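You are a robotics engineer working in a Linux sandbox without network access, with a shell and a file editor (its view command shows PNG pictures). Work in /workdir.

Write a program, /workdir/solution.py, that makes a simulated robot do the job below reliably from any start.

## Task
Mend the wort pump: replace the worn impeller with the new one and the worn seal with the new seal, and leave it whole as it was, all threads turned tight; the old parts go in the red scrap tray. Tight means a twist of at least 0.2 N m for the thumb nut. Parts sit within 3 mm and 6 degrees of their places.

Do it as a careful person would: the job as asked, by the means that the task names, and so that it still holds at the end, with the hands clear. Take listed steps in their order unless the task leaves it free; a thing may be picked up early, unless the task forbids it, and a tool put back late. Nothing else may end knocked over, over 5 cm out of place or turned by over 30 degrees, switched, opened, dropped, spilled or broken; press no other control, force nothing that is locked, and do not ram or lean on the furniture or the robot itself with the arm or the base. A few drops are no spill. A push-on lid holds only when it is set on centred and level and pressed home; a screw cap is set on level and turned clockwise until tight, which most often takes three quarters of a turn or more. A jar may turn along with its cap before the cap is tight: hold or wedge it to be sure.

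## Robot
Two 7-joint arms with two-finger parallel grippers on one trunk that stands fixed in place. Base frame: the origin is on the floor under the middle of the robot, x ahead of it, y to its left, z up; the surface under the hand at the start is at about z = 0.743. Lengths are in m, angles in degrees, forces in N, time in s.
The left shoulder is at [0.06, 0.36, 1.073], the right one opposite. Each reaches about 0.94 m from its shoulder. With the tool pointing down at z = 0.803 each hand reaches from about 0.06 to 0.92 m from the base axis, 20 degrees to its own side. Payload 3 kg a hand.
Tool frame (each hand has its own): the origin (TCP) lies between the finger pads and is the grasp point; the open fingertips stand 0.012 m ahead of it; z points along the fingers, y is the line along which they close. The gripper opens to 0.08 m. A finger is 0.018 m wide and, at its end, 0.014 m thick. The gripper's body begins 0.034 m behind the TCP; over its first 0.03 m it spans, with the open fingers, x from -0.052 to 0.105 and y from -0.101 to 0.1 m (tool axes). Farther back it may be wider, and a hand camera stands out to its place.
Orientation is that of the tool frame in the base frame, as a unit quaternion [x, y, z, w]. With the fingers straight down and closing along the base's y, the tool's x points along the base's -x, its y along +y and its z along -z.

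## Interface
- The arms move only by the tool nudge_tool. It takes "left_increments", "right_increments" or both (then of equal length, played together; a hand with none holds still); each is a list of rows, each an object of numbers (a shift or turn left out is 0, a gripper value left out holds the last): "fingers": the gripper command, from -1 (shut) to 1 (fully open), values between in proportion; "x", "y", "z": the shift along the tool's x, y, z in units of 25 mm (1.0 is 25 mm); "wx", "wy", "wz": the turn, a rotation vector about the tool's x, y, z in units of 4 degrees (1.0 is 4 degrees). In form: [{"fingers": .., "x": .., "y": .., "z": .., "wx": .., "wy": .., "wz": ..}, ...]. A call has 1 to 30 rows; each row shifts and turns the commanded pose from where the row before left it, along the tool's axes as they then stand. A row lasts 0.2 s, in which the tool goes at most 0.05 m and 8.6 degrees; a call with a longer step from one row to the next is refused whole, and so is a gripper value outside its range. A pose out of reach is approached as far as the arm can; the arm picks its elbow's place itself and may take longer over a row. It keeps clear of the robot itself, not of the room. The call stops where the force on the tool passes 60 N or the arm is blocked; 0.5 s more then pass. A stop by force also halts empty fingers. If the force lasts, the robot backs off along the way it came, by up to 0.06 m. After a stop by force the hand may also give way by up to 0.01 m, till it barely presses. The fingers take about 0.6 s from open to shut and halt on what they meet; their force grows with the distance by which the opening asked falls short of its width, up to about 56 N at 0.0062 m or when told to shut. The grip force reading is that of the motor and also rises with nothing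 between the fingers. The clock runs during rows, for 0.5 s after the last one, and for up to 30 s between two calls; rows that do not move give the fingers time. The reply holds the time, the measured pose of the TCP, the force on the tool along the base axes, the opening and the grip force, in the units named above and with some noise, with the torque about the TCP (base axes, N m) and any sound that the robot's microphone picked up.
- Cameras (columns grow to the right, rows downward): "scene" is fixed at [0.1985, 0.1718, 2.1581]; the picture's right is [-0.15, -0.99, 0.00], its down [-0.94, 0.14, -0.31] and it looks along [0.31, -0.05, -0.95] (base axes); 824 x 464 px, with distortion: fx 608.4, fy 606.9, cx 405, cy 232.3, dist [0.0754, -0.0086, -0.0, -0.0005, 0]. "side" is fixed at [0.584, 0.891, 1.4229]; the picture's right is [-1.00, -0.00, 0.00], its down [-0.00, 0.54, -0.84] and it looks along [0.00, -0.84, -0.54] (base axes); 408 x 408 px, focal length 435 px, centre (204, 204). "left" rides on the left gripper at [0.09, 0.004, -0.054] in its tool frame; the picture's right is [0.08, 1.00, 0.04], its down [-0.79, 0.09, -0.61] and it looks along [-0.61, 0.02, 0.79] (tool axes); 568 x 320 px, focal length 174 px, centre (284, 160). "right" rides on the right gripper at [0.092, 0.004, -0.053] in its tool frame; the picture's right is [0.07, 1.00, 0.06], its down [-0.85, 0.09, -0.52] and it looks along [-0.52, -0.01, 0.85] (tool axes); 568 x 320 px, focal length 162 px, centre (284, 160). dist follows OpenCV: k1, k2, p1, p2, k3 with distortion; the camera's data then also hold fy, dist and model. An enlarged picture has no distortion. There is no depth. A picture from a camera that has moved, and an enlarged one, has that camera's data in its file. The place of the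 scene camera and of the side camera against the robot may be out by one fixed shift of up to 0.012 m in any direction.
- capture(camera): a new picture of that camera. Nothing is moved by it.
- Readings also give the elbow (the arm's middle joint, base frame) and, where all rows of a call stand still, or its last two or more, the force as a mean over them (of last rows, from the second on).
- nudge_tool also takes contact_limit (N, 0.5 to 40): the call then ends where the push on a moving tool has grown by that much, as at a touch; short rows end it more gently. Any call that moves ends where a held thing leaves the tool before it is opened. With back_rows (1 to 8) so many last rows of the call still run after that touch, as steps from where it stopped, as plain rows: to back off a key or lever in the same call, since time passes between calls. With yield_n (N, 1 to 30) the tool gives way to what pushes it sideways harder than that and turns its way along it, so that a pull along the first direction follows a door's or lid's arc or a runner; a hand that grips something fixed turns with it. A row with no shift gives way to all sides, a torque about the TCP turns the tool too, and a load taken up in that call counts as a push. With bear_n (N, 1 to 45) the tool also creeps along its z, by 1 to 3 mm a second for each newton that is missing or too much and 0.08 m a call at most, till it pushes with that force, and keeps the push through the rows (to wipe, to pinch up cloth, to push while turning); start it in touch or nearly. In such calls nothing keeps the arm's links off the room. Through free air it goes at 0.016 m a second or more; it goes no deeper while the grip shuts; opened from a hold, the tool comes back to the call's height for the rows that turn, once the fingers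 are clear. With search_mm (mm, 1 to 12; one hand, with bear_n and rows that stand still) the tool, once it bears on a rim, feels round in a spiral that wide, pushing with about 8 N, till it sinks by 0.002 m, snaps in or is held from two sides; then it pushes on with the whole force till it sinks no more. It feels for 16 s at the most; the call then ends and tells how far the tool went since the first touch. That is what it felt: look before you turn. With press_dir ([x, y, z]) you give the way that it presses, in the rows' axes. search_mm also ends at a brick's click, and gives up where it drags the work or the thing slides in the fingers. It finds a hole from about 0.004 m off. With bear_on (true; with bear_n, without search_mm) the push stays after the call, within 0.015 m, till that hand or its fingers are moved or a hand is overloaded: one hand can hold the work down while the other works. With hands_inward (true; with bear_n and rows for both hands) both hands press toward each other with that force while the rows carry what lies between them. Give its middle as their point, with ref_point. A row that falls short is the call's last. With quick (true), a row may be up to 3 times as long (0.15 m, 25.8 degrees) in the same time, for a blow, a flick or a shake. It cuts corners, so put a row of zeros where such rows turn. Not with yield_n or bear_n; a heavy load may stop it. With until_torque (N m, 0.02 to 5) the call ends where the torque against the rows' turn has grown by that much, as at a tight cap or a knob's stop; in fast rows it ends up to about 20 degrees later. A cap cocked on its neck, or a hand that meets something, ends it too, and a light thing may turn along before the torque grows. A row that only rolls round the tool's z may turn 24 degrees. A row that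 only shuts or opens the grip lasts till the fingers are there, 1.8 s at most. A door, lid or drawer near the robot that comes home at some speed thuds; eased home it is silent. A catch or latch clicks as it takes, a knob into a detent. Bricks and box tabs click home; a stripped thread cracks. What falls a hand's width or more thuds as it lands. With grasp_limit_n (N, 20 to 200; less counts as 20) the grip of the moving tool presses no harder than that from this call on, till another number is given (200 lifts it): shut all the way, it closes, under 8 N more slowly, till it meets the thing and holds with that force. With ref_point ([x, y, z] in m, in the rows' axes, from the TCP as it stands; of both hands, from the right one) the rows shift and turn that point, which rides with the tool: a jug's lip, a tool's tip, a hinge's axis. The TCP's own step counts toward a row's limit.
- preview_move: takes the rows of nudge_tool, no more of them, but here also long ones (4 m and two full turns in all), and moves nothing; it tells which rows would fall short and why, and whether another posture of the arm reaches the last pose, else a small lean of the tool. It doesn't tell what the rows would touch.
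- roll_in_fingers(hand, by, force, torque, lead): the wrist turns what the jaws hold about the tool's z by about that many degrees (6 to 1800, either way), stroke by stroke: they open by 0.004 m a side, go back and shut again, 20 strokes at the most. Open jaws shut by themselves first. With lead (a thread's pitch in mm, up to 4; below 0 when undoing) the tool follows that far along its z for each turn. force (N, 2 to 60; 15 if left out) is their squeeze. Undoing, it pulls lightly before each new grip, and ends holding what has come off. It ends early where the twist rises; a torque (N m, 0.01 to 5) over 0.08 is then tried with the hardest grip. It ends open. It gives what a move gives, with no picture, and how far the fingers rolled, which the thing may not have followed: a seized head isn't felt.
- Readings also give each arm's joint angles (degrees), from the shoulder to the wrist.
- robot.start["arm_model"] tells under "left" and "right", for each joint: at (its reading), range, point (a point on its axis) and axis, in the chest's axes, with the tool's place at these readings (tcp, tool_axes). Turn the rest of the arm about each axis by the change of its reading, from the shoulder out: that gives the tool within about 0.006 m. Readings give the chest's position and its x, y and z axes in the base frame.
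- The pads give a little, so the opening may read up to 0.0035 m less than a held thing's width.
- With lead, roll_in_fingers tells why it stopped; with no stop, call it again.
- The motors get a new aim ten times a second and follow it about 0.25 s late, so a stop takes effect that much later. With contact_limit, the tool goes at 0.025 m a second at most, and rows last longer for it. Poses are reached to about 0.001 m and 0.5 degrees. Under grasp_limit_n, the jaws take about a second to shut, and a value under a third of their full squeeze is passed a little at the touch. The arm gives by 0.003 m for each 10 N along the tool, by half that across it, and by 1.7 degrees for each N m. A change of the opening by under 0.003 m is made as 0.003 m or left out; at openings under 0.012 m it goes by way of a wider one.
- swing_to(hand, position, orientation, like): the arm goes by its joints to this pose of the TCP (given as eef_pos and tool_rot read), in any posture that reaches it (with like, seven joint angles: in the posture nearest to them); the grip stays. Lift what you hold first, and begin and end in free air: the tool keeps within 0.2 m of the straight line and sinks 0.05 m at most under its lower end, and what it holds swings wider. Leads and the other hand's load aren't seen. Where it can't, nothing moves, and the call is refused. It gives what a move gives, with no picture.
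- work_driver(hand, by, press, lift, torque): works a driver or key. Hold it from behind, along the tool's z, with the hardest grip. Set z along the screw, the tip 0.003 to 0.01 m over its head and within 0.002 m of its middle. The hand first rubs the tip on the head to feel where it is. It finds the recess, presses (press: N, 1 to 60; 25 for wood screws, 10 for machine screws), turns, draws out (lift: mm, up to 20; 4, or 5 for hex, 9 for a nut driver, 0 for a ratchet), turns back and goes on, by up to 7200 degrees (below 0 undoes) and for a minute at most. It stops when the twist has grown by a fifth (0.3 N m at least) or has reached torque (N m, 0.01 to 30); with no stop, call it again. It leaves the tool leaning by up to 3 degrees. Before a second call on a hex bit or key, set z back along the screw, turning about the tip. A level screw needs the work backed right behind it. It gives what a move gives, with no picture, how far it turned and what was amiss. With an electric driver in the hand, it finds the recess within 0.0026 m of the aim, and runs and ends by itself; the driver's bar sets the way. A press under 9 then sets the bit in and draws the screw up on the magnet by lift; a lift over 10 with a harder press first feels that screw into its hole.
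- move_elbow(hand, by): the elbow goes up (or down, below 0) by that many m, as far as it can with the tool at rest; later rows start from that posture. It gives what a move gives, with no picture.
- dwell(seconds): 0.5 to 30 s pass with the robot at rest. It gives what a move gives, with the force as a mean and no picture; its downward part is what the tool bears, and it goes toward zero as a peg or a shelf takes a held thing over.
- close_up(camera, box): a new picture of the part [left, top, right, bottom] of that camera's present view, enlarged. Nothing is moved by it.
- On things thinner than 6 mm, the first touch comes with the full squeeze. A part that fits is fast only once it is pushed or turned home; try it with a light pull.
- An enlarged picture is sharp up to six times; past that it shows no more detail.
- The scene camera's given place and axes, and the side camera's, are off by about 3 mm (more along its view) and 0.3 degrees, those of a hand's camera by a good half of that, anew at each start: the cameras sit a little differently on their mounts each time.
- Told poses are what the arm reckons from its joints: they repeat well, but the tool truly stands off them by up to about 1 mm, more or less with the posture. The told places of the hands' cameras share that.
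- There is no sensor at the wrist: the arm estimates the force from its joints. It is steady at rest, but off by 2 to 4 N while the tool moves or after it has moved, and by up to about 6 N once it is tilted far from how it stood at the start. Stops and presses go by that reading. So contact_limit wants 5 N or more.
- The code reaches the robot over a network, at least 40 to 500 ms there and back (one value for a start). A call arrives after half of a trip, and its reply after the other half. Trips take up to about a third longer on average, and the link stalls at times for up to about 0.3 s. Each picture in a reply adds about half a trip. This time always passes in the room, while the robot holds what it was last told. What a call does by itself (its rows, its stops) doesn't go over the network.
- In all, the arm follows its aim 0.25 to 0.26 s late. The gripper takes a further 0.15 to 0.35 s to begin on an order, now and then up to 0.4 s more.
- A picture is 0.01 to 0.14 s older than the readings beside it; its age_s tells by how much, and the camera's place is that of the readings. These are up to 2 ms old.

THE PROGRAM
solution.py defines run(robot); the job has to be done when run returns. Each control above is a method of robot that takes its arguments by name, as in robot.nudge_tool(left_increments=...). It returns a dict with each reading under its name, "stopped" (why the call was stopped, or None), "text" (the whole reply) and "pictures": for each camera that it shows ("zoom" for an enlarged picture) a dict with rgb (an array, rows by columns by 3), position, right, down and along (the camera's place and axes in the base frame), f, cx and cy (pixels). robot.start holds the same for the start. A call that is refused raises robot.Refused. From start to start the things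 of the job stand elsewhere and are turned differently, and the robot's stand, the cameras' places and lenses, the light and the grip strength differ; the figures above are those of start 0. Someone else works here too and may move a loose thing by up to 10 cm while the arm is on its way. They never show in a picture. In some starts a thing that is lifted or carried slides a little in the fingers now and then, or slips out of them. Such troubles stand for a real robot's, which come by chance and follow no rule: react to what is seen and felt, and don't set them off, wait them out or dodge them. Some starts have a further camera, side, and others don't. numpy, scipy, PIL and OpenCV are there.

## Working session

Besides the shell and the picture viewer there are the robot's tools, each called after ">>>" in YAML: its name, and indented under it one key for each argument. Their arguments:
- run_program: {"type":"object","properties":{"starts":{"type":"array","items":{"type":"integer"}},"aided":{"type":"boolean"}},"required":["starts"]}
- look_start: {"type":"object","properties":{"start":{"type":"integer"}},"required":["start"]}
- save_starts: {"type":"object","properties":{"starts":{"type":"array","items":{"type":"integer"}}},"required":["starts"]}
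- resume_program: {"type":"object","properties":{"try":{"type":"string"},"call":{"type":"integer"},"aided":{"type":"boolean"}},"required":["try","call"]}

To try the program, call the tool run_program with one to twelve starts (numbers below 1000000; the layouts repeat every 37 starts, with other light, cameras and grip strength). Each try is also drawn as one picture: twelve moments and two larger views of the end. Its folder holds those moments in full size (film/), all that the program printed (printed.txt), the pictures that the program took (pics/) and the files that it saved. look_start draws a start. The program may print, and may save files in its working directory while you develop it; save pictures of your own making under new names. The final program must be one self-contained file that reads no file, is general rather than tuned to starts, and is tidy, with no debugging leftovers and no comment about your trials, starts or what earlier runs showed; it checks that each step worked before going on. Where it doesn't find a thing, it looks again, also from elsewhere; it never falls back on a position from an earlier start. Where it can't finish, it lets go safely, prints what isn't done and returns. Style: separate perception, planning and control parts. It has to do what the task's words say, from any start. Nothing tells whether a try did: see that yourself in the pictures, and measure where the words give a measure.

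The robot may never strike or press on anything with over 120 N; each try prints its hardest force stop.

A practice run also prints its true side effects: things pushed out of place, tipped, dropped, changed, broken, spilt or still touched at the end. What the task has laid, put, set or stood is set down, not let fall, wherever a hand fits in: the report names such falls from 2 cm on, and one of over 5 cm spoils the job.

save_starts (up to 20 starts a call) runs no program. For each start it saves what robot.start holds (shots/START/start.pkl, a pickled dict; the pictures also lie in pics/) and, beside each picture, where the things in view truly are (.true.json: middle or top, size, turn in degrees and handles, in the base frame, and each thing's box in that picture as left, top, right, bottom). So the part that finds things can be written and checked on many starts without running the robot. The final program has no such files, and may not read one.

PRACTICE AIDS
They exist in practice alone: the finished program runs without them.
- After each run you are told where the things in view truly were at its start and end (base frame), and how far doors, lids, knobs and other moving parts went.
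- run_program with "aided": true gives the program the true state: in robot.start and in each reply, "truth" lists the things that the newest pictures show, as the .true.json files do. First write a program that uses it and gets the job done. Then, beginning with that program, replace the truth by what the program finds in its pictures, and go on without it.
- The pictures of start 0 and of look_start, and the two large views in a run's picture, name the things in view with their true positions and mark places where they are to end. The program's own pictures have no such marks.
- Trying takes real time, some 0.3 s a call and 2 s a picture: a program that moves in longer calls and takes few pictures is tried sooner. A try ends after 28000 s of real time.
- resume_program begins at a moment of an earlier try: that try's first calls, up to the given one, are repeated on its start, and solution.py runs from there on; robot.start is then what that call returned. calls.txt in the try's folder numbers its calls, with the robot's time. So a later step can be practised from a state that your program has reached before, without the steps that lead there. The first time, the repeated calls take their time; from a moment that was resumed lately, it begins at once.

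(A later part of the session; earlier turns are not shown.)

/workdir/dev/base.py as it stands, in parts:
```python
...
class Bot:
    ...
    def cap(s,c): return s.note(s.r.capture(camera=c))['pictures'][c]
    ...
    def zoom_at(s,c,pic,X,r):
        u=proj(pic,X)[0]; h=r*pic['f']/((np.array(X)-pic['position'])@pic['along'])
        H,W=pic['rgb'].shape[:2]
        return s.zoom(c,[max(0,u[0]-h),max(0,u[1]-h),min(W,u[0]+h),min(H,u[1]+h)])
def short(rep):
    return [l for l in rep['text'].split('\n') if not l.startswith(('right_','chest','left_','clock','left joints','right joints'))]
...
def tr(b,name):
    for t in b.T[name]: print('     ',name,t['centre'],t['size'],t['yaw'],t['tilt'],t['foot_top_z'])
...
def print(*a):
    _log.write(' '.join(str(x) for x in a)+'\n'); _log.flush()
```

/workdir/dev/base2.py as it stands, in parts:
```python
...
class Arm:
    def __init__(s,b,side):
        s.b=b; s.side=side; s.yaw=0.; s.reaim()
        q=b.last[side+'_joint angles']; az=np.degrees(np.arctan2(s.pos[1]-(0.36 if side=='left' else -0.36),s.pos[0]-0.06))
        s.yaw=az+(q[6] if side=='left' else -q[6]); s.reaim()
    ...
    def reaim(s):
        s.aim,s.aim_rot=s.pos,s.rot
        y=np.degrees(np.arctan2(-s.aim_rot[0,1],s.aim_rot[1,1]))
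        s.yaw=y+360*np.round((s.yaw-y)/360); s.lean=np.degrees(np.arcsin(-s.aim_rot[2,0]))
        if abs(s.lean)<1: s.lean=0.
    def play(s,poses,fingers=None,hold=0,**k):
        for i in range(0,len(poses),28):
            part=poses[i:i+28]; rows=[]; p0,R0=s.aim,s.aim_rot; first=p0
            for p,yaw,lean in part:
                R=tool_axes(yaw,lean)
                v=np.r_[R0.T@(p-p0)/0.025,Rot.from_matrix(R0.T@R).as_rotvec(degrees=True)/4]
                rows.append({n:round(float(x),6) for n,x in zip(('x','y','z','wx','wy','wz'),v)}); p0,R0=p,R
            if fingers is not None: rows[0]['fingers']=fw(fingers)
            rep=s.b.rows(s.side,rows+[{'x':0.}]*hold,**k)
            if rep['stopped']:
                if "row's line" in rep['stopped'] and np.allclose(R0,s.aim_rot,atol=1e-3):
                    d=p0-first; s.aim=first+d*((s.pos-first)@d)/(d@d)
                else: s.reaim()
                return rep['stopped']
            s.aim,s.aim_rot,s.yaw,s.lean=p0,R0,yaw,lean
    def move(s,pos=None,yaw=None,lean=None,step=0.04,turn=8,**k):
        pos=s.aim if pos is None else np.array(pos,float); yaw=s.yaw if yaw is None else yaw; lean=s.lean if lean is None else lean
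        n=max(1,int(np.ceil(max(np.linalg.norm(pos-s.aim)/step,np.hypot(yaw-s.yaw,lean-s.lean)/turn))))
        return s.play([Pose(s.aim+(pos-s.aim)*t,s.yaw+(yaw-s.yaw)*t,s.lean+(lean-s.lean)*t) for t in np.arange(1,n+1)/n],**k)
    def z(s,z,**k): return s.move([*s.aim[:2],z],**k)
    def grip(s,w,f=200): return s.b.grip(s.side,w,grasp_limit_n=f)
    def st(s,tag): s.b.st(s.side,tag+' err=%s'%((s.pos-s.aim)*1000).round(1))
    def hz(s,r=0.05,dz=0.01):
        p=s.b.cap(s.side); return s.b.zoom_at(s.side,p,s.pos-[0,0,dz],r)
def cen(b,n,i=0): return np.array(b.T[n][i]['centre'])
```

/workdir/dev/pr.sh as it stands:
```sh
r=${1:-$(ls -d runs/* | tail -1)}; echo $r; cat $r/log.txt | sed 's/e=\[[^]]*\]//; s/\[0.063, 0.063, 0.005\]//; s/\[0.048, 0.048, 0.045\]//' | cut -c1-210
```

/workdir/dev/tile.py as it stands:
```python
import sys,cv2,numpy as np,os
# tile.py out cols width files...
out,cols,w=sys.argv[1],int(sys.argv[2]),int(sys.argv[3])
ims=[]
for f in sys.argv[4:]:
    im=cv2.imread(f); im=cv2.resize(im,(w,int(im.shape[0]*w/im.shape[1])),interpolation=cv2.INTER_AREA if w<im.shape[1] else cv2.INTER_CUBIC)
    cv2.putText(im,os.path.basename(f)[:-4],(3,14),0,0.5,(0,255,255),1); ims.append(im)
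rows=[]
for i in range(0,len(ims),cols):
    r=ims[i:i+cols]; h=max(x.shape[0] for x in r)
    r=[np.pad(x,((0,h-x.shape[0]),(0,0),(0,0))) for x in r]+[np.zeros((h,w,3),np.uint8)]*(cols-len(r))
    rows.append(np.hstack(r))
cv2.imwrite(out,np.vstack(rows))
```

```bash
cd /workdir && sed -i 's/cut -c1-150/cut -c1-210/' dev/pr.sh; sh dev/pr.sh | sed 's/T=\[[^]]*\]//; s/stop=None//'; python dev/tile.py view/a.png 4 400 $(ls -d runs/* | tail -1)/pics/*zoom.png
```

```text
runs/020_start0
=== up 0.001 v 0.001
[press err=[-0.1  0.1  4.2]] t=356.0 p=[0.6799 0.1693 0.9012]  F=[-3.3, 1.0, 11.9]  w=0.0562 g=1.3 
      worn seal [0.68, 0.17, 0.887]  -89.0 0 [0.884, 0.889]
[at err=[-0.1  0.3 -1. ]] t=359.2 p=[0.6799 0.1695 0.896 ]  F=[-1.3, 1.1, 1.9]  w=0.0718 g=0.2 
[grip err=[-0.1  0.3 -0.8]] t=360.9 p=[0.6799 0.1695 0.8962]  F=[-1.3, 1.0, 2.0]  w=0.0616 g=56.6 
[lift err=[-0.2  0.  -0.4]] t=362.2 p=[0.6798 0.1692 0.9156]  F=[-0.7, 2.0, 0.0]  w=0.0616 g=55.9 
      worn seal [0.68, 0.169, 0.906]  -89.0 0 [0.903, 0.909]
[lift2 err=[0. 0. 0.]] t=364.3 p=[0.6816 0.1696 0.922 ]  F=[-1.2, 1.0, 1.3]  w=0.0266 g=56.5 stop=stopped in row 7 (left hand): the held thing left the tool; the commanded pose is now the m
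      worn seal [0.682, 0.175, 0.917]  -101.0 12 [0.908, 0.926]
[low err=[0. 0. 0.]] t=368.8 p=[0.5635 0.1188 0.8435]  F=[1.4, 1.1, 3.4]  w=0.0266 g=55.9 stop=stopped in row 5 (left hand): the force on the tool passed its limit at 161 N (the readings ar
      worn seal [0.564, 0.125, 0.838]  -101.0 11 [0.829, 0.847]
[touch err=[0. 0. 0.]] t=369.9 p=[0.5632 0.1182 0.8441]  F=[-1.8, 2.6, 2.2]  w=0.0266 g=55.7 stop=stopped in row 2 (left hand): the force on the tool changed by as much as was asked; the co
      worn seal [0.564, 0.124, 0.839]  -101.0 12 [0.829, 0.848]
      worn seal [0.477, 0.128, 0.769]  -170.0 53 [0.733, 0.806]
[wall err=[ 1.  -0.3  0. ]] t=380.2 p=[0.5677 0.1148 0.8372]  F=[-1.6, 0.5, 4.6]  w=0.0 g=42.8 
      worn seal [0.475, 0.126, 0.769]  -162.0 49 [0.734, 0.804]
      worn seal [0.475, 0.126, 0.769]  -162.0 49 [0.734, 0.804]
[on vanes err=[-71.6 -15.8 -10.7]] t=389.1 p=[0.8422 0.1976 0.9043]  F=[0.4, 0.3, 1.9]  w=0.0 g=42.9 
      worn seal [0.475, 0.126, 0.769]  -162.0 49 [0.734, 0.804]
      worn seal [0.475, 0.126, 0.769]  -162.0 49 [0.734, 0.804]
      worn seal [0.475, 0.126, 0.769]  -162.0 49 [0.734, 0.804]
=== up 0.002 v 0.001
[press err=[-72.1 -15.3  -1.6]] t=400.2 p=[0.6079 0.1539 0.8954]  F=[-3.2, 1.2, 4.5]  w=0.0562 g=0.1 
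      worn seal [0.475, 0.126, 0.769]  -162.0 49 [0.734, 0.804]
[at err=[-77.5 -17.    4.1]] t=403.2 p=[0.6025 0.1522 0.8963]  F=[-20.0, 0.3, 17.5]  w=0.0703 g=0.1 
[grip err=[-56.3 -15.9   2. ]] t=404.6 p=[0.6237 0.1533 0.8941]  F=[-1.4, 0.0, 0.0]  w=0.0243 g=0.2 stop=stopped in row 1 (left hand): the force on the tool passed its limit at 85 N (the re
[lift err=[-56.  -15.6   4.2]] t=406.0 p=[0.624  0.1536 0.9154]  F=[-0.2, 0.3, -0.8]  w=0.0243 g=0.1 
      worn seal [0.475, 0.126, 0.769]  -162.0 49 [0.734, 0.804]
[lift2 err=[-56.3 -15.4   3.4]] t=408.8 p=[0.6237 0.1538 0.9246]  F=[-0.7, 0.3, -0.8]  w=0.0243 g=0.0 
      worn seal [0.475, 0.126, 0.769]  -162.0 49 [0.734, 0.804]
[low err=[-47.3 -18.4  23.7]] t=413.2 p=[0.5127 0.1016 0.8037]  F=[6.1, 4.7, 41.7]  w=0.0239 g=0.1 
      worn seal [0.48, 0.125, 0.769]  -159.0 51 [0.733, 0.805]
[touch err=[-45.5 -18.6   0. ]] t=414.4 p=[0.5145 0.1014 0.8027]  F=[0.2, 0.7, 0.4]  w=0.0243 g=0.0 stop=stopped in row 3 (left hand): the force on the tool changed by as much as was asked
      worn seal [0.474, 0.124, 0.769]  -161.0 49 [0.733, 0.804]
      worn seal [0.453, 0.119, 0.769]  -167.0 50 [0.733, 0.805]
[wall err=[ 3.5 -2.3 16.2]] t=424.3 p=[0.43   0.0899 0.7724]  F=[-1.5, 2.1, 40.8]  w=0.0 g=41.4 
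      worn seal [0.385, 0.078, 0.756]  -102.0 18 [0.739, 0.772]
      worn seal [0.383, 0.079, 0.755]  -99.0 18 [0.739, 0.772]
[on vanes err=[-153.8  -47.     0.7]] t=435.1 p=[0.8522 0.2129 0.9157]  F=[-1.0, 2.0, 0.6]  w=0.0 g=41.6 
      worn seal [0.383, 0.079, 0.755]  -99.0 18 [0.739, 0.772]
      worn seal [0.383, 0.079, 0.755]  -99.0 18 [0.739, 0.772]
      worn seal [0.383, 0.079, 0.755]  -99.0 18 [0.739, 0.772]
=== up 0.0 v 0.001
[press err=[-153.8  -46.6   -0.2]] t=444.8 p=[0.5262 0.1226 0.8968]  F=[-2.0, 1.1, 1.9]  w=0.0559 g=0.0 
      worn seal [0.383, 0.079, 0.755]  -99.0 18 [0.739, 0.772]
[at err=[-153.7  -46.9   -0.8]] t=448.1 p=[0.5263 0.1223 0.8908]  F=[-0.5, 0.6, 1.0]  w=0.0718 g=0.1 
[grip err=[-153.7  -46.9   -0.7]] t=449.8 p=[0.5263 0.1223 0.8909]  F=[-0.3, 1.8, 2.1]  w=0.0 g=42.6 
[lift err=[-154.   -46.8   -0.2]] t=451.1 p=[0.526  0.1224 0.9104]  F=[-0.6, 2.3, -0.7]  w=0.0 g=43.1 
      worn seal [0.383, 0.079, 0.755]  -99.0 18 [0.739, 0.772]
[lift2 err=[-153.6  -46.9   -0.2]] t=453.9 p=[0.5264 0.1223 0.9204]  F=[-1.3, 1.6, -1.6]  w=0.0 g=42.7 
      worn seal [0.383, 0.079, 0.755]  -99.0 18 [0.739, 0.772]
```

```bash
cd /workdir && cat > dev/e15.py <<'EOF'
def u(a): return np.array([np.cos(np.radians(a)),np.sin(np.radians(a)),0])
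def run(robot):
    b=Bot(robot); t0=time.time(); A=Arm(b,'left')
    c=np.array([0.680,0.1692,0.0]); N='worn seal'; out=-89
    A.z(0.93)
    for s,phi in ((0.021,135),(0.021,-135),(0.018,135),(0.022,140)):
        print('=== ',s,phi)
        d=out+22; yaw=d+90-180
        A.move(c+[0,0,0.94],yaw,0,fingers=0.056); A.z(0.91,step=0.01)
        A.z(0.897,step=0.002); A.st('press'); tr(b,N)
        top=A.pos[2]-0.012
        if abs(top-0.8892)>0.001: break
        A.z(top+0.016); A.grip(0.072)
        A.z(top-0.00525+0.012,step=0.003); A.st('at')
        A.grip(0,30); A.st('grip')
        z=A.aim[2]
        A.z(z+0.011,step=0.005); A.move(A.aim+u(d)*s,step=0.005);  A.st('shift'); tr(b,N)
        A.grip(0.074); tr(b,N); A.z(0.94); tr(b,N); A.hz(0.08,0.05)
        w=c+u(d)*(s+0.029*np.cos(np.radians(phi))*0.94)+u(d+90)*0.029*np.sin(np.radians(phi))
        y2=(d+phi+90-(-90)+90)%180-90-90
        A.move(w+[0,0,0.93],y2,fingers=0.02); A.z(0.9065,step=0.003,contact_limit=7); A.st('at wall'); tr(b,N); A.hz()
        A.grip(0); A.st('wall'); tr(b,N)
        A.z(0.95,step=0.01); A.st('up'); tr(b,N); A.hz(0.07)
        if A.width<0.002: break
        # lay on the table, take it again and fit it
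        A.move([0.55,0.0,0.95],0); A.z(0.79,step=0.02); 
        A.z(0.745,step=0.003,contact_limit=7); A.st('touch'); tr(b,N); zt=A.pos[2]
        A.z(zt+0.001); A.grip(0.02); tr(b,N); A.z(0.78)
        sc=cen(b,N); off=A.aim_rot[:,1]*0.029
        A.move([*(sc+off)[:2],0.77]); A.z(0.743+0.012+0.0012,step=0.003); A.grip(0); A.st('wall'); tr(b,N)
        A.z(0.95,step=0.02); A.move(c+off+[0,0,0.95]); A.z(0.925,step=0.01); tr(b,N)
        e=c-cen(b,N)
        if np.hypot(*e[:2])>0.01: break
        A.move(A.aim+[e[0],e[1],0])
        A.z(0.9205,step=0.001,contact_limit=6); A.st('release'); tr(b,N)
        A.grip(0.012); tr(b,N); A.z(0.95,step=0.01); tr(b,N)
EOF
cat dev/base.py dev/base2.py dev/e15.py > solution.py
```

```text
(no output)
```

>>> resume_program:
  try: "010_start0"
  call: 203
  aided: true

```text
start 0: the program ran to its end; ended at 452 s after 41 calls; force stops 0; side effects: the hand isn't clear of pump seal old; picture: runs/021_start0/film.png
truly, at the start (base frame, m): new impeller middle [0.571, 0.304, 0.766], turned 157.0 degrees; new seal middle [0.792, 0.355, 0.761], turned -165.0 degrees; pump cover middle [0.68, 0.163, 0.924], turned -89.0 degrees; thumb nut middle [0.729, 0.147, 0.92], turned 138.0 degrees; thumb nut middle [0.679, 0.223, 0.92], turned -109.0 degrees; thumb nut middle [0.632, 0.145, 0.92], turned 109.0 degrees; worn seal middle [0.68, 0.169, 0.887], turned -89.0 degrees; scrap tray top [0.69, -0.105, 0.748], turned -106.0 degrees
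truly, at the end (base frame, m): new impeller middle [0.571, 0.304, 0.766], turned 157.0 degrees; new seal middle [0.792, 0.355, 0.761], turned -165.0 degrees; pump cover middle [0.588, 0.56, 0.778], turned 1.0 degrees; thumb nut middle [0.469, 0.1, 0.765], turned 46.0 degrees; thumb nut middle [0.47, 0.18, 0.765], turned 164.0 degrees; thumb nut middle [0.47, 0.26, 0.765], turned -73.0 degrees; worn impeller middle [0.726, -0.096, 0.77], turned -105.0 degrees; worn seal middle [0.68, 0.17, 0.895], turned -61.0 degrees; scrap tray top [0.69, -0.105, 0.748], turned -106.0 degrees; seal rest middle [0.791, 0.354, 0.751], turned -69.0 degrees; red scrap tray middle [0.69, -0.105, 0.76], turned -106.0 degrees; leaflet middle [1.006, -0.051, 0.882], turned -99.0 degrees
```

```bash
cd /workdir && cat > dev/pr.sh <<'EOF'
r=${1:-$(ls -d runs/* | tail -1)}; echo $r; cat $r/log.txt | sed 's/ e=\[[^]]*\]//; s/\[0.063, 0.063, 0.005\]//; s/\[0.048, 0.048, 0.045\]//; s/stop=None//; s/stopped in row//; s/(left hand)://; s/   */ /g' | cut -c1-190
EOF
sh dev/pr.sh | sed 's/T=\[[^]]*\]//'; python dev/tile.py view/a.png 3 450 $(ls -d runs/* | tail -1)/pics/*zoom.png
```

```text
runs/021_start0
=== 0.021 135
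[press err=[0. 0.2 4.3]] t=398.4 p=[0.68 0.1694 0.9013] F=[-3.9, 1.5, 10.9]  w=0.0562 g=1.1 
 worn seal [0.68, 0.17, 0.887] -89.0 0 [0.884, 0.889]
[at err=[ 0. 0.2 -0.2]] t=401.6 p=[0.68 0.1694 0.8958] F=[-0.3, 0.7, 2.2]  w=0.0722 g=0.0 
[grip err=[ 0. 0.2 -0.2]] t=403.2 p=[0.68 0.1694 0.8958] F=[-0.1, 0.6, 2.2]  w=0.0619 g=27.5 
[shift err=[0. 0. 0.]] t=406.4 p=[0.6857 0.1573 0.9056] F=[-5.5, 11.6, 0.0]  w=0.0391 g=6.3 stop= 5 the held thing left the tool; the commanded pose is now the measured one
 worn seal [0.69, 0.147, 0.898] -88.0 0 [0.895, 0.9]
 worn seal [0.689, 0.148, 0.893] -90.0 13 [0.881, 0.905]
 worn seal [0.689, 0.148, 0.893] -90.0 13 [0.881, 0.905]
[at wall err=[ 1.3 -4.3 0.8]] t=416.1 p=[0.7008 0.1713 0.9073] F=[-1.2, 1.3, 1.0]  w=0.0198 g=0.1 
 worn seal [0.689, 0.148, 0.893] -90.0 13 [0.881, 0.905]
[wall err=[ 1.5 -2.5 0.3]] t=417.6 p=[0.701 0.1731 0.9068] F=[-0.9, 3.8, 1.0]  w=0.0046 g=55.8 
 worn seal [0.69, 0.147, 0.895] -87.0 9 [0.886, 0.905]
[up err=[ 1.6 -4.6 0.9]] t=419.1 p=[0.7011 0.171 0.9509] F=[0.0, 0.7, 0.0]  w=0.0046 g=56.6 
 worn seal [0.69, 0.145, 0.94] -87.0 9 [0.93, 0.949]
[touch err=[ 1. -4.5 0. ]] t=426.7 p=[ 0.551 -0.0045 0.7603] F=[0.4, 1.4, 1.0]  w=0.0046 g=56.2 stop= 13 the force on the tool changed by as much as was asked; the comma
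 worn seal [0.551, -0.033, 0.751] -65.0 7 [0.743, 0.759]
 worn seal [0.55, -0.033, 0.746] -66.0 0 [0.743, 0.749]
[wall err=[ 1.6 -4.7 0.4]] t=433.1 p=[ 0.5516 -0.0087 0.7566] F=[-0.5, 1.5, 1.4]  w=0.0042 g=55.8 
 worn seal [0.551, -0.037, 0.746] -64.0 0 [0.743, 0.749]
 worn seal [0.681, 0.165, 0.915] -64.0 0 [0.912, 0.917]
[release err=[ 1.9 -4.7 -0.2]] t=441.2 p=[0.6809 0.1977 0.9203] F=[-0.3, 0.4, 1.1]  w=0.0046 g=55.9 
 worn seal [0.681, 0.169, 0.91] -64.0 0 [0.907, 0.913]
 worn seal [0.68, 0.169, 0.894] -64.0 5 [0.888, 0.901]
 worn seal [0.68, 0.169, 0.894] -64.0 5 [0.888, 0.901]
=== 0.021 -135
[press err=[ 1.4 -4.7 8.6]] t=451.6 p=[0.6814 0.1645 0.9056] F=[-5.2, 3.2, 17.2]  w=0.0562 g=1.9 
 worn seal [0.68, 0.17, 0.895] -61.0 10 [0.886, 0.904]
```

```bash
cd /workdir && python - <<'EOF'
s=open('dev/base2.py').read()
s=s.replace("""                else: s.reaim()
""","""                else: s.reaim(); s.n=0
""")
s=s.replace("""            s.aim,s.aim_rot,s.yaw,s.lean=p0,R0,yaw,lean
""","""            s.aim,s.aim_rot,s.yaw,s.lean=p0,R0,yaw,lean
        if np.linalg.norm(s.force)<4.5 and np.linalg.norm(p0-first)>0.01:
            s.n=1 if np.linalg.norm(s.pos-s.aim)>0.002 else min(s.n+1,8)
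            s.aim=s.aim+(s.pos-s.aim)/s.n
            s.aim_rot=s.aim_rot@Rot.from_rotvec(Rot.from_matrix(s.aim_rot.T@s.rot).as_rotvec()/s.n).as_matrix()
""")
s=s.replace("s.yaw=0.; s.reaim()","s.yaw=0.; s.n=1; s.reaim()")
open('dev/base2.py','w').write(s)
s=open('dev/e15.py').read()
s=s.replace("((0.021,135),(0.021,-135),(0.018,135),(0.022,140))","((0.017,125),(0.017,-125),(0.015,120),(0.018,130))")
open('dev/e15.py','w').write(s)
EOF
cat dev/base.py dev/base2.py dev/e15.py > solution.py
```

```text
(no output)
```

>>> resume_program:
  try: "010_start0"
  call: 203
  aided: true

```text
start 0: the program ran to its end; ended at 596 s after 149 calls; force stops 0; side effects: none; picture: runs/022_start0/film.png
truly, at the start (base frame, m): new impeller middle [0.571, 0.304, 0.766], turned 157.0 degrees; new seal middle [0.792, 0.355, 0.761], turned -165.0 degrees; pump cover middle [0.68, 0.163, 0.924], turned -89.0 degrees; thumb nut middle [0.729, 0.147, 0.92], turned 138.0 degrees; thumb nut middle [0.679, 0.223, 0.92], turned -109.0 degrees; thumb nut middle [0.632, 0.145, 0.92], turned 109.0 degrees; worn seal middle [0.68, 0.169, 0.887], turned -89.0 degrees; scrap tray top [0.69, -0.105, 0.748], turned -106.0 degrees
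truly, at the end (base frame, m): new impeller middle [0.571, 0.304, 0.766], turned 157.0 degrees; new seal middle [0.792, 0.355, 0.761], turned -165.0 degrees; pump cover middle [0.588, 0.56, 0.778], turned 1.0 degrees; thumb nut middle [0.469, 0.1, 0.765], turned 46.0 degrees; thumb nut middle [0.47, 0.18, 0.765], turned 164.0 degrees; thumb nut middle [0.47, 0.26, 0.765], turned -73.0 degrees; worn impeller middle [0.726, -0.096, 0.77], turned -105.0 degrees; worn seal middle [0.68, 0.169, 0.892], turned 120.0 degrees; scrap tray top [0.69, -0.105, 0.748], turned -106.0 degrees; seal rest middle [0.791, 0.354, 0.751], turned -69.0 degrees; red scrap tray middle [0.69, -0.105, 0.76], turned -106.0 degrees; leaflet middle [1.006, -0.051, 0.882], turned -99.0 degrees
```

```bash
cd /workdir && sh dev/pr.sh | sed 's/T=\[[^]]*\]//'; python dev/tile.py view/a.png 3 450 $(ls -d runs/* | tail -1)/pics/*zoom.png
```

```text
runs/022_start0
=== 0.017 125
[press err=[0.2 0.1 4.4]] t=398.6 p=[0.6803 0.1694 0.9014] F=[-3.6, 2.2, 9.7]  w=0.0562 g=0.3 
 worn seal [0.68, 0.17, 0.887] -89.0 0 [0.884, 0.889]
[at err=[-0. 0.1 0.1]] t=401.8 p=[0.68 0.1694 0.8963] F=[-0.8, 2.1, 1.3]  w=0.0722 g=0.1 
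[grip err=[0. 0.1 0.2]] t=403.4 p=[0.6801 0.1694 0.8964] F=[-0.6, 1.9, 1.3]  w=0.0619 g=27.1 
[shift err=[0. 0. 0.]] t=405.7 p=[0.686 0.1544 0.9079] F=[0.2, 1.5, 0.8]  w=0.0524 g=0.1 stop= 4 the held thing left the tool; the commanded pose is now the measured one
 worn seal [0.687, 0.154, 0.895] -89.0 5 [0.889, 0.902]
 worn seal [0.687, 0.153, 0.892] -90.0 20 [0.875, 0.908]
 worn seal [0.687, 0.153, 0.892] -90.0 20 [0.875, 0.908]
[at wall err=[-0. 0.2 -0.5]] t=414.1 p=[0.7022 0.1771 0.9057] F=[0.3, 1.0, 3.0]  w=0.0201 g=0.1 
 worn seal [0.687, 0.153, 0.892] -90.0 20 [0.875, 0.908]
[wall err=[-0.1 0.2 -0.5]] t=415.5 p=[0.7021 0.1771 0.9057] F=[0.7, 1.1, 1.9]  w=0.0046 g=55.8 
 worn seal [0.687, 0.154, 0.894] -92.0 18 [0.879, 0.91]
[up err=[-0.3 0.3 -0.2]] t=417.1 p=[0.7018 0.1774 0.9497] F=[0.5, 0.2, -1.1]  w=0.0046 g=56.5 
 worn seal [0.687, 0.154, 0.939] -92.0 17 [0.923, 0.954]
[touch err=[0.2 0.1 0. ]] t=424.0 p=[0.5501 0.0001 0.7644] F=[-0.7, 0.1, 0.7]  w=0.0046 g=55.7 stop= 11 the force on the tool changed by as much as was asked; the command
 worn seal [0.551, -0.028, 0.755] -58.0 15 [0.742, 0.769]
 worn seal [0.548, -0.028, 0.746] -57.0 0 [0.743, 0.749]
[wall err=[ 0.2 -0.1 0. ]] t=430.1 p=[0.5481 0.0008 0.7562] F=[-1.6, 0.1, 1.8]  w=0.0042 g=56.0 
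 worn seal [0.549, -0.028, 0.746] -56.0 0 [0.743, 0.749]
 worn seal [0.68, 0.171, 0.915] -56.0 0 [0.912, 0.918]
[release err=[0.4 0.3 0.7]] t=438.2 p=[0.6804 0.1968 0.9212] F=[-0.9, 0.6, 2.2]  w=0.0042 g=56.1 
 worn seal [0.681, 0.169, 0.911] -56.0 0 [0.908, 0.914]
 worn seal [0.68, 0.169, 0.894] -57.0 4 [0.889, 0.9]
 worn seal [0.68, 0.169, 0.894] -57.0 4 [0.889, 0.9]
=== 0.017 -125
[press err=[ 0.2 -0.3 4.4]] t=448.5 p=[0.6803 0.1689 0.9014] F=[-5.1, 2.1, 12.5]  w=0.0559 g=0.3 
 worn seal [0.68, 0.169, 0.887] -57.0 0 [0.884, 0.889]
[at err=[-0.2 -0.1 -0.2]] t=451.9 p=[0.6799 0.1691 0.8959] F=[0.2, 0.8, 2.6]  w=0.0718 g=0.1 
[grip err=[-0.1 -0.1 -0.2]] t=453.3 p=[0.68 0.1691 0.8959] F=[0.3, 0.8, 2.6]  w=0.0612 g=26.6 
[shift err=[0. 0. 0.]] t=456.1 p=[0.6867 0.1539 0.9067] F=[0.1, 1.6, -0.5]  w=0.0513 g=0.1 stop= 4 the held thing left the tool; the commanded pose is now the measured on
 worn seal [0.688, 0.151, 0.892] -55.0 21 [0.876, 0.908]
 worn seal [0.691, 0.148, 0.895] -54.0 5 [0.889, 0.901]
 worn seal [0.69, 0.149, 0.905] -54.0 17 [0.892, 0.919]
[at wall err=[-0.2 -0.3 0.3]] t=463.1 p=[0.6582 0.1585 0.9071] F=[-1.1, 0.2, 1.1]  w=0.0201 g=0.0 
 worn seal [0.682, 0.154, 0.892] -55.0 21 [0.875, 0.91]
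[wall err=[-1.5 -1.3 1.8]] t=464.6 p=[0.6569 0.1575 0.9086] F=[-5.7, -0.1, 4.4]  w=0.0042 g=56.2 
 worn seal [0.686, 0.154, 0.899] -48.0 27 [0.877, 0.921]
[up err=[-0.2 -0.3 -0.1]] t=466.1 p=[0.6582 0.1584 0.9499] F=[-0.7, -0.3, -0.4]  w=0.0042 g=56.4 
 worn seal [0.687, 0.155, 0.94] -48.0 27 [0.918, 0.962]
[touch err=[ 0.5 -0.7 0. ]] t=474.4 p=[ 0.5505 -0.0006 0.7683] F=[-1.0, 1.3, 1.4]  w=0.0038 g=55.8 stop= 10 the force on the tool changed by as much as was asked; the co
 worn seal [0.548, 0.028, 0.759] 55.0 26 [0.738, 0.781]
 worn seal [0.544, 0.028, 0.746] 52.0 0 [0.743, 0.749]
[wall err=[-0.2 0.2 -0.2]] t=480.7 p=[0.5438 0.0571 0.756 ] F=[-0.4, 0.7, 1.2]  w=0.0046 g=55.8 
 worn seal [0.544, 0.029, 0.746] 53.0 0 [0.743, 0.749]
 worn seal [0.68, 0.17, 0.916] 54.0 0 [0.913, 0.919]
[release err=[-0.2 0.3 0.7]] t=490.0 p=[0.6797 0.1977 0.9212] F=[-1.3, 0.1, 1.4]  w=0.0042 g=56.7 
 worn seal [0.68, 0.169, 0.912] 54.0 0 [0.909, 0.914]
 worn seal [0.68, 0.17, 0.893] 53.0 9 [0.883, 0.903]
 worn seal [0.68, 0.17, 0.893] 53.0 9 [0.883, 0.903]
=== 0.015 120
[press err=[ 0.7 -1.2 4.3]] t=500.3 p=[0.6807 0.168 0.9013] F=[0.0, -1.7, 8.6]  w=0.0559 g=0.4 
 worn seal [0.68, 0.169, 0.886] 53.0 0 [0.884, 0.889]
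[at err=[-0.1 0.2 -0. ]] t=503.5 p=[0.6799 0.1694 0.896 ] F=[-1.4, 0.4, 0.5]  w=0.0718 g=0.1 
[grip err=[-0. 0.1 -0. ]] t=504.9 p=[0.68 0.1693 0.896 ] F=[-1.3, 0.3, 0.5]  w=0.0616 g=26.6 
[shift err=[0. 0. 0.]] t=507.3 p=[0.6858 0.1554 0.9076] F=[-0.6, 1.7, 0.2]  w=0.0566 g=0.1 stop= 3 the held thing left the tool; the commanded pose is now the measured on
 worn seal [0.686, 0.155, 0.895] 53.0 4 [0.89, 0.901]
 worn seal [0.687, 0.158, 0.892] 56.0 21 [0.874, 0.91]
 worn seal [0.687, 0.158, 0.892] 56.0 21 [0.874, 0.91]
[at wall err=[-0.2 -0.1 -0.1]] t=515.3 p=[0.7034 0.1775 0.9064] F=[-1.2, 0.1, 0.7]  w=0.0205 g=0.1 
 worn seal [0.687, 0.158, 0.892] 56.0 21 [0.874, 0.91]
[wall err=[-0.2 -0.1 -0.1]] t=516.7 p=[0.7034 0.1775 0.9064] F=[-1.2, -0.1, 0.8]  w=0.0046 g=56.0 
 worn seal [0.686, 0.155, 0.898] 58.0 13 [0.888, 0.908]
[up err=[-0.2 -0. -0.1]] t=518.3 p=[0.7033 0.1776 0.9498] F=[-1.1, 0.9, 0.4]  w=0.0046 g=55.8 
 worn seal [0.686, 0.155, 0.941] 58.0 13 [0.931, 0.951]
[touch err=[0. 0. 0.]] t=525.6 p=[0.5494 0.0009 0.7612] F=[0.5, 1.7, 1.5]  w=0.0046 g=56.1 stop= 12 the force on the tool changed by as much as was asked; the commanded
 worn seal [0.549, -0.028, 0.753] 95.0 13 [0.743, 0.763]
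 worn seal [0.548, -0.028, 0.746] 95.0 0 [0.743, 0.749]
[wall err=[ 0.3 -0.1 0. ]] t=531.9 p=[0.5488 0.0006 0.7563] F=[-0.6, 1.0, 0.6]  w=0.0046 g=56.1 
 worn seal [0.549, -0.028, 0.746] 98.0 0 [0.743, 0.749]
 worn seal [0.68, 0.171, 0.915] 98.0 1 [0.912, 0.918]
[release err=[-0.7 0.2 0. ]] t=539.8 p=[0.6791 0.1969 0.9205] F=[-0.3, 0.6, 0.7]  w=0.0042 g=56.0 
 worn seal [0.68, 0.168, 0.91] 98.0 0 [0.907, 0.913]
 worn seal [0.68, 0.168, 0.895] 97.0 4 [0.889, 0.9]
 worn seal [0.68, 0.168, 0.895] 97.0 4 [0.889, 0.9]
=== 0.018 130
[press err=[ 0.1 -0.3 4.4]] t=550.5 p=[0.68 0.1689 0.9014] F=[-1.7, 1.1, 9.2]  w=0.0559 g=0.1 
 worn seal [0.68, 0.169, 0.887] 97.0 0 [0.884, 0.889]
[at err=[-0.4 -0.4 0.7]] t=553.8 p=[0.6795 0.1688 0.8968] F=[-0.1, 0.9, 2.1]  w=0.0718 g=0.2 
[grip err=[-0.4 -0.4 0.8]] t=555.2 p=[0.6795 0.1688 0.8969] F=[-0.2, 1.0, 2.1]  w=0.0616 g=26.8 
[shift err=[0. 0. 0.]] t=558.4 p=[0.6853 0.1576 0.9081] F=[-6.7, 9.5, 4.8]  w=0.0384 g=5.0 stop= 4 the held thing left the tool; the commanded pose is now the measured one
 worn seal [0.692, 0.148, 0.897] 100.0 1 [0.894, 0.9]
 worn seal [0.691, 0.151, 0.892] 98.0 20 [0.875, 0.908]
 worn seal [0.691, 0.151, 0.892] 98.0 20 [0.875, 0.908]
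[at wall err=[-0.2 -0.3 -0.1]] t=568.2 p=[0.7005 0.1765 0.9064] F=[-0.8, 1.3, 1.4]  w=0.0198 g=0.0 
 worn seal [0.691, 0.151, 0.892] 98.0 20 [0.875, 0.908]
[wall err=[-0.2 -0.4 -0.2]] t=569.6 p=[0.7005 0.1764 0.9063] F=[-1.4, 0.9, 2.1]  w=0.0046 g=55.9 
 worn seal [0.687, 0.152, 0.896] 91.0 14 [0.883, 0.909]
[up err=[-0.3 0. 0.4]] t=571.2 p=[0.7003 0.1769 0.9505] F=[-1.0, 0.7, 0.1]  w=0.0046 g=55.8 
 worn seal [0.687, 0.152, 0.94] 91.0 14 [0.927, 0.953]
[touch err=[ 0.3 -0.3 0. ]] t=578.3 p=[ 0.5503 -0.0003 0.7625] F=[-1.2, 2.1, -0.2]  w=0.0046 g=56.3 stop= 12 the force on the tool changed by as much as was asked; the c
 worn seal [0.55, -0.029, 0.753] 118.0 13 [0.741, 0.766]
 worn seal [0.549, -0.028, 0.746] 119.0 0 [0.743, 0.749]
[wall err=[ 0.1 -0.2 1.1]] t=584.8 p=[0.549 0.0008 0.7573] F=[-0.2, 0.9, 3.3]  w=0.0046 g=56.2 
 worn seal [0.549, -0.028, 0.746] 121.0 0 [0.743, 0.749]
 worn seal [0.68, 0.171, 0.914] 120.0 0 [0.911, 0.916]
[release err=[0. 0.2 0.4]] t=593.0 p=[0.6801 0.1968 0.9209] F=[-0.8, 1.3, 1.1]  w=0.0042 g=56.1 
 worn seal [0.68, 0.168, 0.91] 120.0 0 [0.907, 0.912]
 worn seal [0.68, 0.169, 0.892] 120.0 2 [0.888, 0.897]
 worn seal [0.68, 0.169, 0.892] 120.0 2 [0.888, 0.897]
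```

```bash
cd /workdir && python - <<'EOF'
s=open('dev/e15.py').read()
s=s.replace("((0.017,125),(0.017,-125),(0.015,120),(0.018,130))","((0.019,135),(0.019,-135),(0.019,135),(0.019,-135))")
s=s.replace("""A.move(A.aim+u(d)*s,step=0.005);  A.st('shift'); tr(b,N)
        A.grip(0.074); tr(b,N); A.z(0.94); tr(b,N)""","""A.move(A.aim+u(d)*0.006,step=0.005)
        A.grip(0.067); tr(b,N); A.move(A.aim+u(d)*(s-0.006+0.004),step=0.003);  A.st('pushed'); tr(b,N); A.move(A.aim-u(d)*0.002); A.z(0.94); tr(b,N)""")
s=s.replace("; A.st('at')","").replace("; A.st('grip')","").replace("A.st('touch'); tr(b,N);","").replace("A.grip(0); A.st('wall'); tr(b,N)\n        A.z(0.95,step=0.02)","A.grip(0)\n        A.z(0.95,step=0.02)").replace("A.st('release'); ","")
open('dev/e15.py','w').write(s)
EOF
cat dev/base.py dev/base2.py dev/e15.py > solution.py
```

```text
(no output)
```

>>> resume_program:
  try: "010_start0"
  call: 203
  aided: true

```text
start 0: the program ran to its end; ended at 420 s after 24 calls; force stops 0; side effects: none; picture: runs/023_start0/film.png
truly, at the start (base frame, m): new impeller middle [0.571, 0.304, 0.766], turned 157.0 degrees; new seal middle [0.792, 0.355, 0.761], turned -165.0 degrees; pump cover middle [0.68, 0.163, 0.924], turned -89.0 degrees; thumb nut middle [0.729, 0.147, 0.92], turned 138.0 degrees; thumb nut middle [0.679, 0.223, 0.92], turned -109.0 degrees; thumb nut middle [0.632, 0.145, 0.92], turned 109.0 degrees; worn seal middle [0.68, 0.169, 0.887], turned -89.0 degrees; scrap tray top [0.69, -0.105, 0.748], turned -106.0 degrees
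truly, at the end (base frame, m): new impeller middle [0.571, 0.304, 0.766], turned 157.0 degrees; new seal middle [0.792, 0.355, 0.761], turned -165.0 degrees; pump cover middle [0.588, 0.56, 0.778], turned 1.0 degrees; thumb nut middle [0.469, 0.1, 0.765], turned 46.0 degrees; thumb nut middle [0.47, 0.18, 0.765], turned 164.0 degrees; thumb nut middle [0.47, 0.26, 0.765], turned -73.0 degrees; worn impeller middle [0.726, -0.096, 0.77], turned -105.0 degrees; worn seal middle [0.681, 0.148, 0.892], turned -97.0 degrees; scrap tray top [0.69, -0.105, 0.748], turned -106.0 degrees; seal rest middle [0.791, 0.354, 0.751], turned -69.0 degrees; red scrap tray middle [0.69, -0.105, 0.76], turned -106.0 degrees; leaflet middle [1.006, -0.051, 0.882], turned -99.0 degrees
```

```bash
cd /workdir && sh dev/pr.sh | sed 's/T=\[[^]]*\]//'; python dev/tile.py view/a.png 3 450 $(ls $(ls -d runs/* | tail -1)/pics/*zoom.png | head -7 | tail -6)
```

```text
runs/023_start0
=== 0.019 135
[press err=[0.2 0.1 4.4]] t=398.6 p=[0.6803 0.1694 0.9014] F=[-3.6, 2.2, 9.7]  w=0.0562 g=0.3 
 worn seal [0.68, 0.17, 0.887] -89.0 0 [0.884, 0.889]
 worn seal [0.681, 0.163, 0.892] -87.0 21 [0.877, 0.907]
[pushed err=[-0.2 -0.2 0.1]] t=408.5 p=[0.6888 0.1479 0.9073] F=[-1.1, 1.6, -0.3]  w=0.0669 g=0.0 
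 worn seal [0.68, 0.147, 0.892] -97.0 20 [0.878, 0.905]
 worn seal [0.68, 0.147, 0.892] -97.0 20 [0.878, 0.905]
[at wall err=[ 0.1 -0.1 0. ]] t=416.7 p=[0.6989 0.1774 0.9107] F=[-0.7, 0.3, 1.4]  w=0.0201 g=0.1 stop= 8 the force on the tool changed by as much as was asked; the com
 worn seal [0.68, 0.146, 0.896] -96.0 0 [0.893, 0.899]
[wall err=[ 0.1 -0.2 0. ]] t=418.1 p=[0.6989 0.1773 0.9107] F=[-0.7, 0.3, 1.7]  w=0.0 g=42.5 
 worn seal [0.681, 0.148, 0.896] -96.0 0 [0.893, 0.899]
[up err=[-0.2 0. 0. ]] t=419.5 p=[0.6985 0.1775 0.95 ] F=[0.6, 0.5, -0.2]  w=0.0 g=43.0 
 worn seal [0.681, 0.148, 0.892] -97.0 20 [0.877, 0.906]
```

View /workdir/view/a.png

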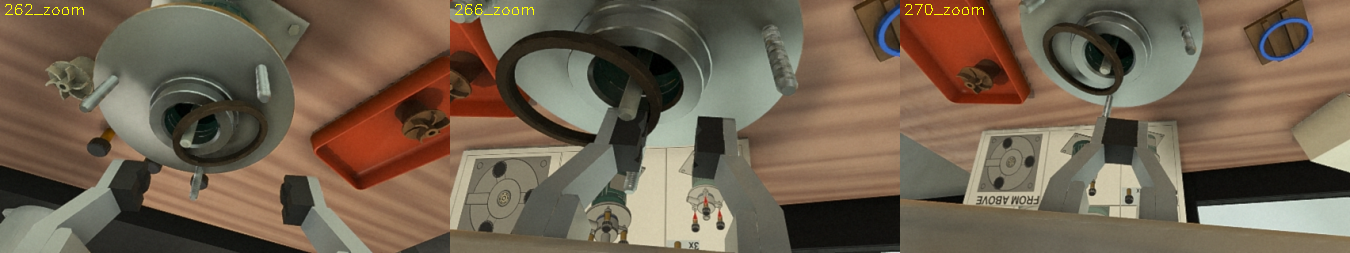

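```bash
cd /workdir && cat > dev/e16.py <<'EOF'
def u(a): return np.array([np.cos(np.radians(a)),np.sin(np.radians(a)),0])
def run(robot):
    b=Bot(robot); t0=time.time(); A=Arm(b,'left'); side=b.cap('side')
    c=np.array([0.680,0.1692,0.0]); N='worn seal'; out=-89
    A.z(0.93)
    d=out+22; yaw=d+90-180
    A.move(c+[0,0,0.94],yaw,0,fingers=0.072); A.z(0.896,step=0.004)
    A.grip(0,30); z=A.aim[2]
    A.z(z+0.011,step=0.005); A.move(A.aim+u(d)*0.006,step=0.005)
    A.grip(0.067); A.move(A.aim+u(d)*0.015,step=0.003); A.move(A.aim-u(d)*0.002); A.z(0.94); b.cap('left'); tr(b,N)
    sc=cen(b,N); d=np.degrees(np.arctan2(*(sc-c)[1::-1])); phi=130
    w=sc+u(d)*(0.029*np.cos(np.radians(phi))*0.94)+u(d+90)*0.029*np.sin(np.radians(phi))
    y2=(d+phi+90-(-90)+90)%180-90-90
    A.move([w[0],w[1],0.93],y2,fingers=0.022); A.z(0.9065,step=0.003,contact_limit=7)
    A.grip(0); A.st('wall'); A.z(0.97,step=0.01)
    A.move([0.65,-0.09,0.97],-10); A.z(0.80,step=0.02); A.z(0.745,step=0.003,contact_limit=7); A.grip(0.02); tr(b,N); A.z(0.97)
    # new impeller
    N='new impeller'; p=cen(b,N)
    A.move([p[0],p[1],0.97],-50,fingers=0.065); A.z(0.82,step=0.02); A.z(0.743+0.0452-0.0015,step=0.004,contact_limit=7); A.grip(0); A.st('imp'); tr(b,N); A.hz(0.06)
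    A.z(0.98); A.move(c+[0,0,0.98],-89); A.z(0.955,step=0.01); A.st('over'); tr(b,N); A.hz(0.06,0.03)
    b.zoom_at('side',side,c+[0,0,0.91],0.05)
    for i in range(30):
        r=A.z(A.aim[2]-0.003,step=0.0015); A.st('in'); tr(b,N)
        if r or A.force[2]>45: break
    print(short(b.last))
EOF
cat dev/base.py dev/base2.py dev/e16.py > solution.py
```

```text
(no output)
```

>>> resume_program:
  try: "010_start0"
  call: 203
  aided: true

```text
start 0: the program ran to its end; ended at 473 s after 58 calls; force stops 0; side effects: pump impeller is still touched; picture: runs/024_start0/film.png
truly, at the start (base frame, m): new impeller middle [0.571, 0.304, 0.766], turned 157.0 degrees; new seal middle [0.792, 0.355, 0.761], turned -165.0 degrees; pump cover middle [0.68, 0.163, 0.924], turned -89.0 degrees; thumb nut middle [0.729, 0.147, 0.92], turned 138.0 degrees; thumb nut middle [0.679, 0.223, 0.92], turned -109.0 degrees; thumb nut middle [0.632, 0.145, 0.92], turned 109.0 degrees; worn seal middle [0.68, 0.169, 0.887], turned -89.0 degrees; scrap tray top [0.69, -0.105, 0.748], turned -106.0 degrees
truly, at the end (base frame, m): new impeller middle [0.681, 0.169, 0.885], turned 117.0 degrees; new seal middle [0.792, 0.355, 0.761], turned -165.0 degrees; pump cover middle [0.588, 0.56, 0.778], turned 1.0 degrees; thumb nut middle [0.469, 0.1, 0.765], turned 46.0 degrees; thumb nut middle [0.47, 0.18, 0.765], turned 164.0 degrees; thumb nut middle [0.47, 0.26, 0.765], turned -73.0 degrees; worn impeller middle [0.728, -0.097, 0.77], turned -105.0 degrees; worn seal middle [0.644, -0.118, 0.75], turned -83.0 degrees; scrap tray top [0.692, -0.106, 0.748], turned -105.0 degrees; seal rest middle [0.791, 0.354, 0.751], turned -69.0 degrees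; red scrap tray middle [0.692, -0.106, 0.76], turned -105.0 degrees; leaflet middle [1.006, -0.051, 0.882], turned -99.0 degrees
```

```bash
cd /workdir && sh dev/pr.sh | sed 's/T=\[[^]]*\]//'; python dev/tile.py view/a.png 3 500 $(ls $(ls -d runs/* | tail -1)/pics/*zoom.png | tail -3)
```

```text
runs/024_start0
 worn seal [0.693, 0.155, 0.892] -83.0 20 [0.874, 0.91]
[wall err=[-0.1 0.2 0.8]] t=414.3 p=[0.6974 0.1832 0.9074] F=[0.1, 1.0, 1.5]  w=0.0049 g=56.5 
 worn seal [0.644, -0.118, 0.75] -83.0 0 [0.748, 0.753]
[imp err=[-0. -0.3 0.9]] t=437.7 p=[0.571 0.3038 0.7877] F=[0.2, 1.6, 1.0]  w=0.0467 g=56.4 
 new impeller [0.571, 0.304, 0.766] 157.0 0 [0.743, 0.789]
[over err=[0.4 0.1 0.5]] t=442.3 p=[0.6805 0.1692 0.9556] F=[-0.7, 0.6, 0.4]  w=0.0467 g=55.7 
 new impeller [0.681, 0.169, 0.934] 117.0 0 [0.911, 0.957]
[in err=[0.5 0. 0.7]] t=443.9 p=[0.6806 0.1691 0.9528] F=[-0.1, 2.6, 0.6]  w=0.0467 g=55.8 
 new impeller [0.681, 0.169, 0.931] 117.0 0 [0.908, 0.954]
[in err=[ 0.2 -0.5 2.4]] t=445.1 p=[0.6803 0.1686 0.9515] F=[-1.9, 2.5, 5.6]  w=0.0467 g=56.9 
 new impeller [0.681, 0.169, 0.93] 117.0 0 [0.907, 0.953]
[in err=[ 0.2 -0.5 5.4]] t=446.2 p=[0.6803 0.1686 0.9515] F=[-3.4, 3.1, 11.1]  w=0.0467 g=55.5 
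 new impeller [0.681, 0.169, 0.93] 117.0 0 [0.907, 0.953]
[in err=[ 0.1 -0.6 5.3]] t=447.4 p=[0.6802 0.1685 0.9484] F=[-3.4, 0.6, 10.1]  w=0.0467 g=56.0 
 new impeller [0.681, 0.169, 0.927] 117.0 0 [0.904, 0.95]
[in err=[ 0.1 -0.6 8.3]] t=448.6 p=[0.6802 0.1685 0.9484] F=[-4.4, 1.3, 13.7]  w=0.0467 g=55.7 
 new impeller [0.681, 0.169, 0.927] 117.0 0 [0.904, 0.95]
[in err=[ 0.1 -0.9 9.6]] t=449.8 p=[0.6802 0.1682 0.9467] F=[-5.7, 2.7, 17.4]  w=0.0467 g=55.4 
 new impeller [0.681, 0.169, 0.925] 117.0 0 [0.902, 0.948]
[in err=[-0. -0.9 11.9]] t=451.1 p=[0.6801 0.1682 0.946 ] F=[-6.5, 3.4, 20.8]  w=0.0467 g=55.5 
 new impeller [0.681, 0.169, 0.924] 117.0 0 [0.901, 0.947]
[in err=[ 0.2 -0.7 12.2]] t=452.3 p=[0.6803 0.1684 0.9433] F=[-8.1, 1.3, 21.7]  w=0.0467 g=55.9 
 new impeller [0.681, 0.169, 0.922] 117.0 0 [0.899, 0.944]
[in err=[ 0.2 -0.7 12.3]] t=453.5 p=[0.6803 0.1684 0.9404] F=[-9.3, 1.8, 21.9]  w=0.0467 g=56.3 
 new impeller [0.681, 0.169, 0.919] 117.0 0 [0.896, 0.942]
[in err=[ 0.1 -0.8 12.7]] t=454.7 p=[0.6802 0.1683 0.9378] F=[-9.4, 0.8, 20.7]  w=0.0467 g=55.9 
 new impeller [0.681, 0.169, 0.916] 117.0 0 [0.893, 0.939]
[in err=[ 0.1 -0.8 12.2]] t=455.9 p=[0.6802 0.1683 0.9343] F=[-8.3, 0.7, 21.1]  w=0.0467 g=55.6 
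 new impeller [0.681, 0.169, 0.913] 117.0 0 [0.89, 0.936]
[in err=[ 0.1 -0.7 12.2]] t=457.1 p=[0.6802 0.1684 0.9313] F=[-7.6, 3.3, 23.1]  w=0.0467 g=55.7 
 new impeller [0.681, 0.169, 0.91] 117.0 0 [0.887, 0.933]
[in err=[ 0.1 -0.8 11.9]] t=458.2 p=[0.6802 0.1683 0.928 ] F=[-8.0, 4.2, 23.6]  w=0.0467 g=55.8 
 new impeller [0.681, 0.169, 0.906] 117.0 0 [0.884, 0.929]
[in err=[-0.1 -0.9 12. ]] t=459.4 p=[0.68 0.1682 0.9251] F=[-8.2, 3.8, 22.1]  w=0.0467 g=56.5 
 new impeller [0.681, 0.169, 0.903] 117.0 0 [0.88, 0.926]
[in err=[ 0.2 -0.7 11.8]] t=460.6 p=[0.6803 0.1684 0.9219] F=[-7.0, 2.9, 23.3]  w=0.0467 g=55.9 
 new impeller [0.681, 0.169, 0.9] 117.0 0 [0.877, 0.923]
[in err=[ 0.2 -0.8 11.6]] t=461.8 p=[0.6803 0.1683 0.9187] F=[-8.5, 2.1, 22.5]  w=0.0467 g=55.8 
 new impeller [0.681, 0.169, 0.897] 117.0 0 [0.874, 0.92]
[in err=[ 0.1 -0.7 12.3]] t=463.0 p=[0.6802 0.1684 0.9164] F=[-8.1, 2.5, 22.2]  w=0.0467 g=55.9 
 new impeller [0.681, 0.169, 0.895] 117.0 0 [0.872, 0.918]
[in err=[ 0.3 -0.8 12.1]] t=464.2 p=[0.6804 0.1683 0.9132] F=[-8.1, 3.6, 22.5]  w=0.0467 g=55.7 
 new impeller [0.681, 0.169, 0.892] 117.0 0 [0.869, 0.914]
[in err=[ 0.2 -0.8 12.1]] t=465.4 p=[0.6803 0.1683 0.9102] F=[-7.9, 3.4, 23.0]  w=0.0467 g=56.1 
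 new impeller [0.681, 0.169, 0.889] 117.0 0 [0.866, 0.912]
[in err=[-0. -0.8 11.9]] t=466.6 p=[0.6801 0.1683 0.907 ] F=[-9.0, 2.3, 24.4]  w=0.0467 g=55.8 
 new impeller [0.681, 0.169, 0.886] 117.0 0 [0.863, 0.908]
[in err=[-0. -0.7 14.9]] t=467.7 p=[0.6801 0.1684 0.907 ] F=[-10.8, 2.8, 28.6]  w=0.0467 g=55.4 
 new impeller [0.681, 0.169, 0.886] 117.0 0 [0.863, 0.908]
[in err=[ 0.1 -0.6 17.8]] t=468.9 p=[0.6802 0.1685 0.9069] F=[-11.1, 4.4, 31.7]  w=0.0467 g=55.9 
 new impeller [0.681, 0.169, 0.885] 117.0 0 [0.863, 0.908]
[in err=[ 0.2 -0.6 20.4]] t=470.1 p=[0.6803 0.1685 0.9065] F=[-15.8, 4.4, 42.2]  w=0.0467 g=56.0 
 new impeller [0.681, 0.169, 0.885] 117.0 0 [0.863, 0.908]
[in err=[ 0.2 -0.6 22.9]] t=471.3 p=[0.6803 0.1685 0.906 ] F=[-18.7, 4.3, 42.2]  w=0.0467 g=55.9 
 new impeller [0.681, 0.169, 0.885] 117.0 0 [0.863, 0.908]
[in err=[ 0.4 -0.8 25.7]] t=472.5 p=[0.6805 0.1683 0.9058] F=[-13.8, 3.5, 48.5]  w=0.0467 g=55.8 
 new impeller [0.681, 0.169, 0.885] 117.0 0 [0.863, 0.908]
[]
```

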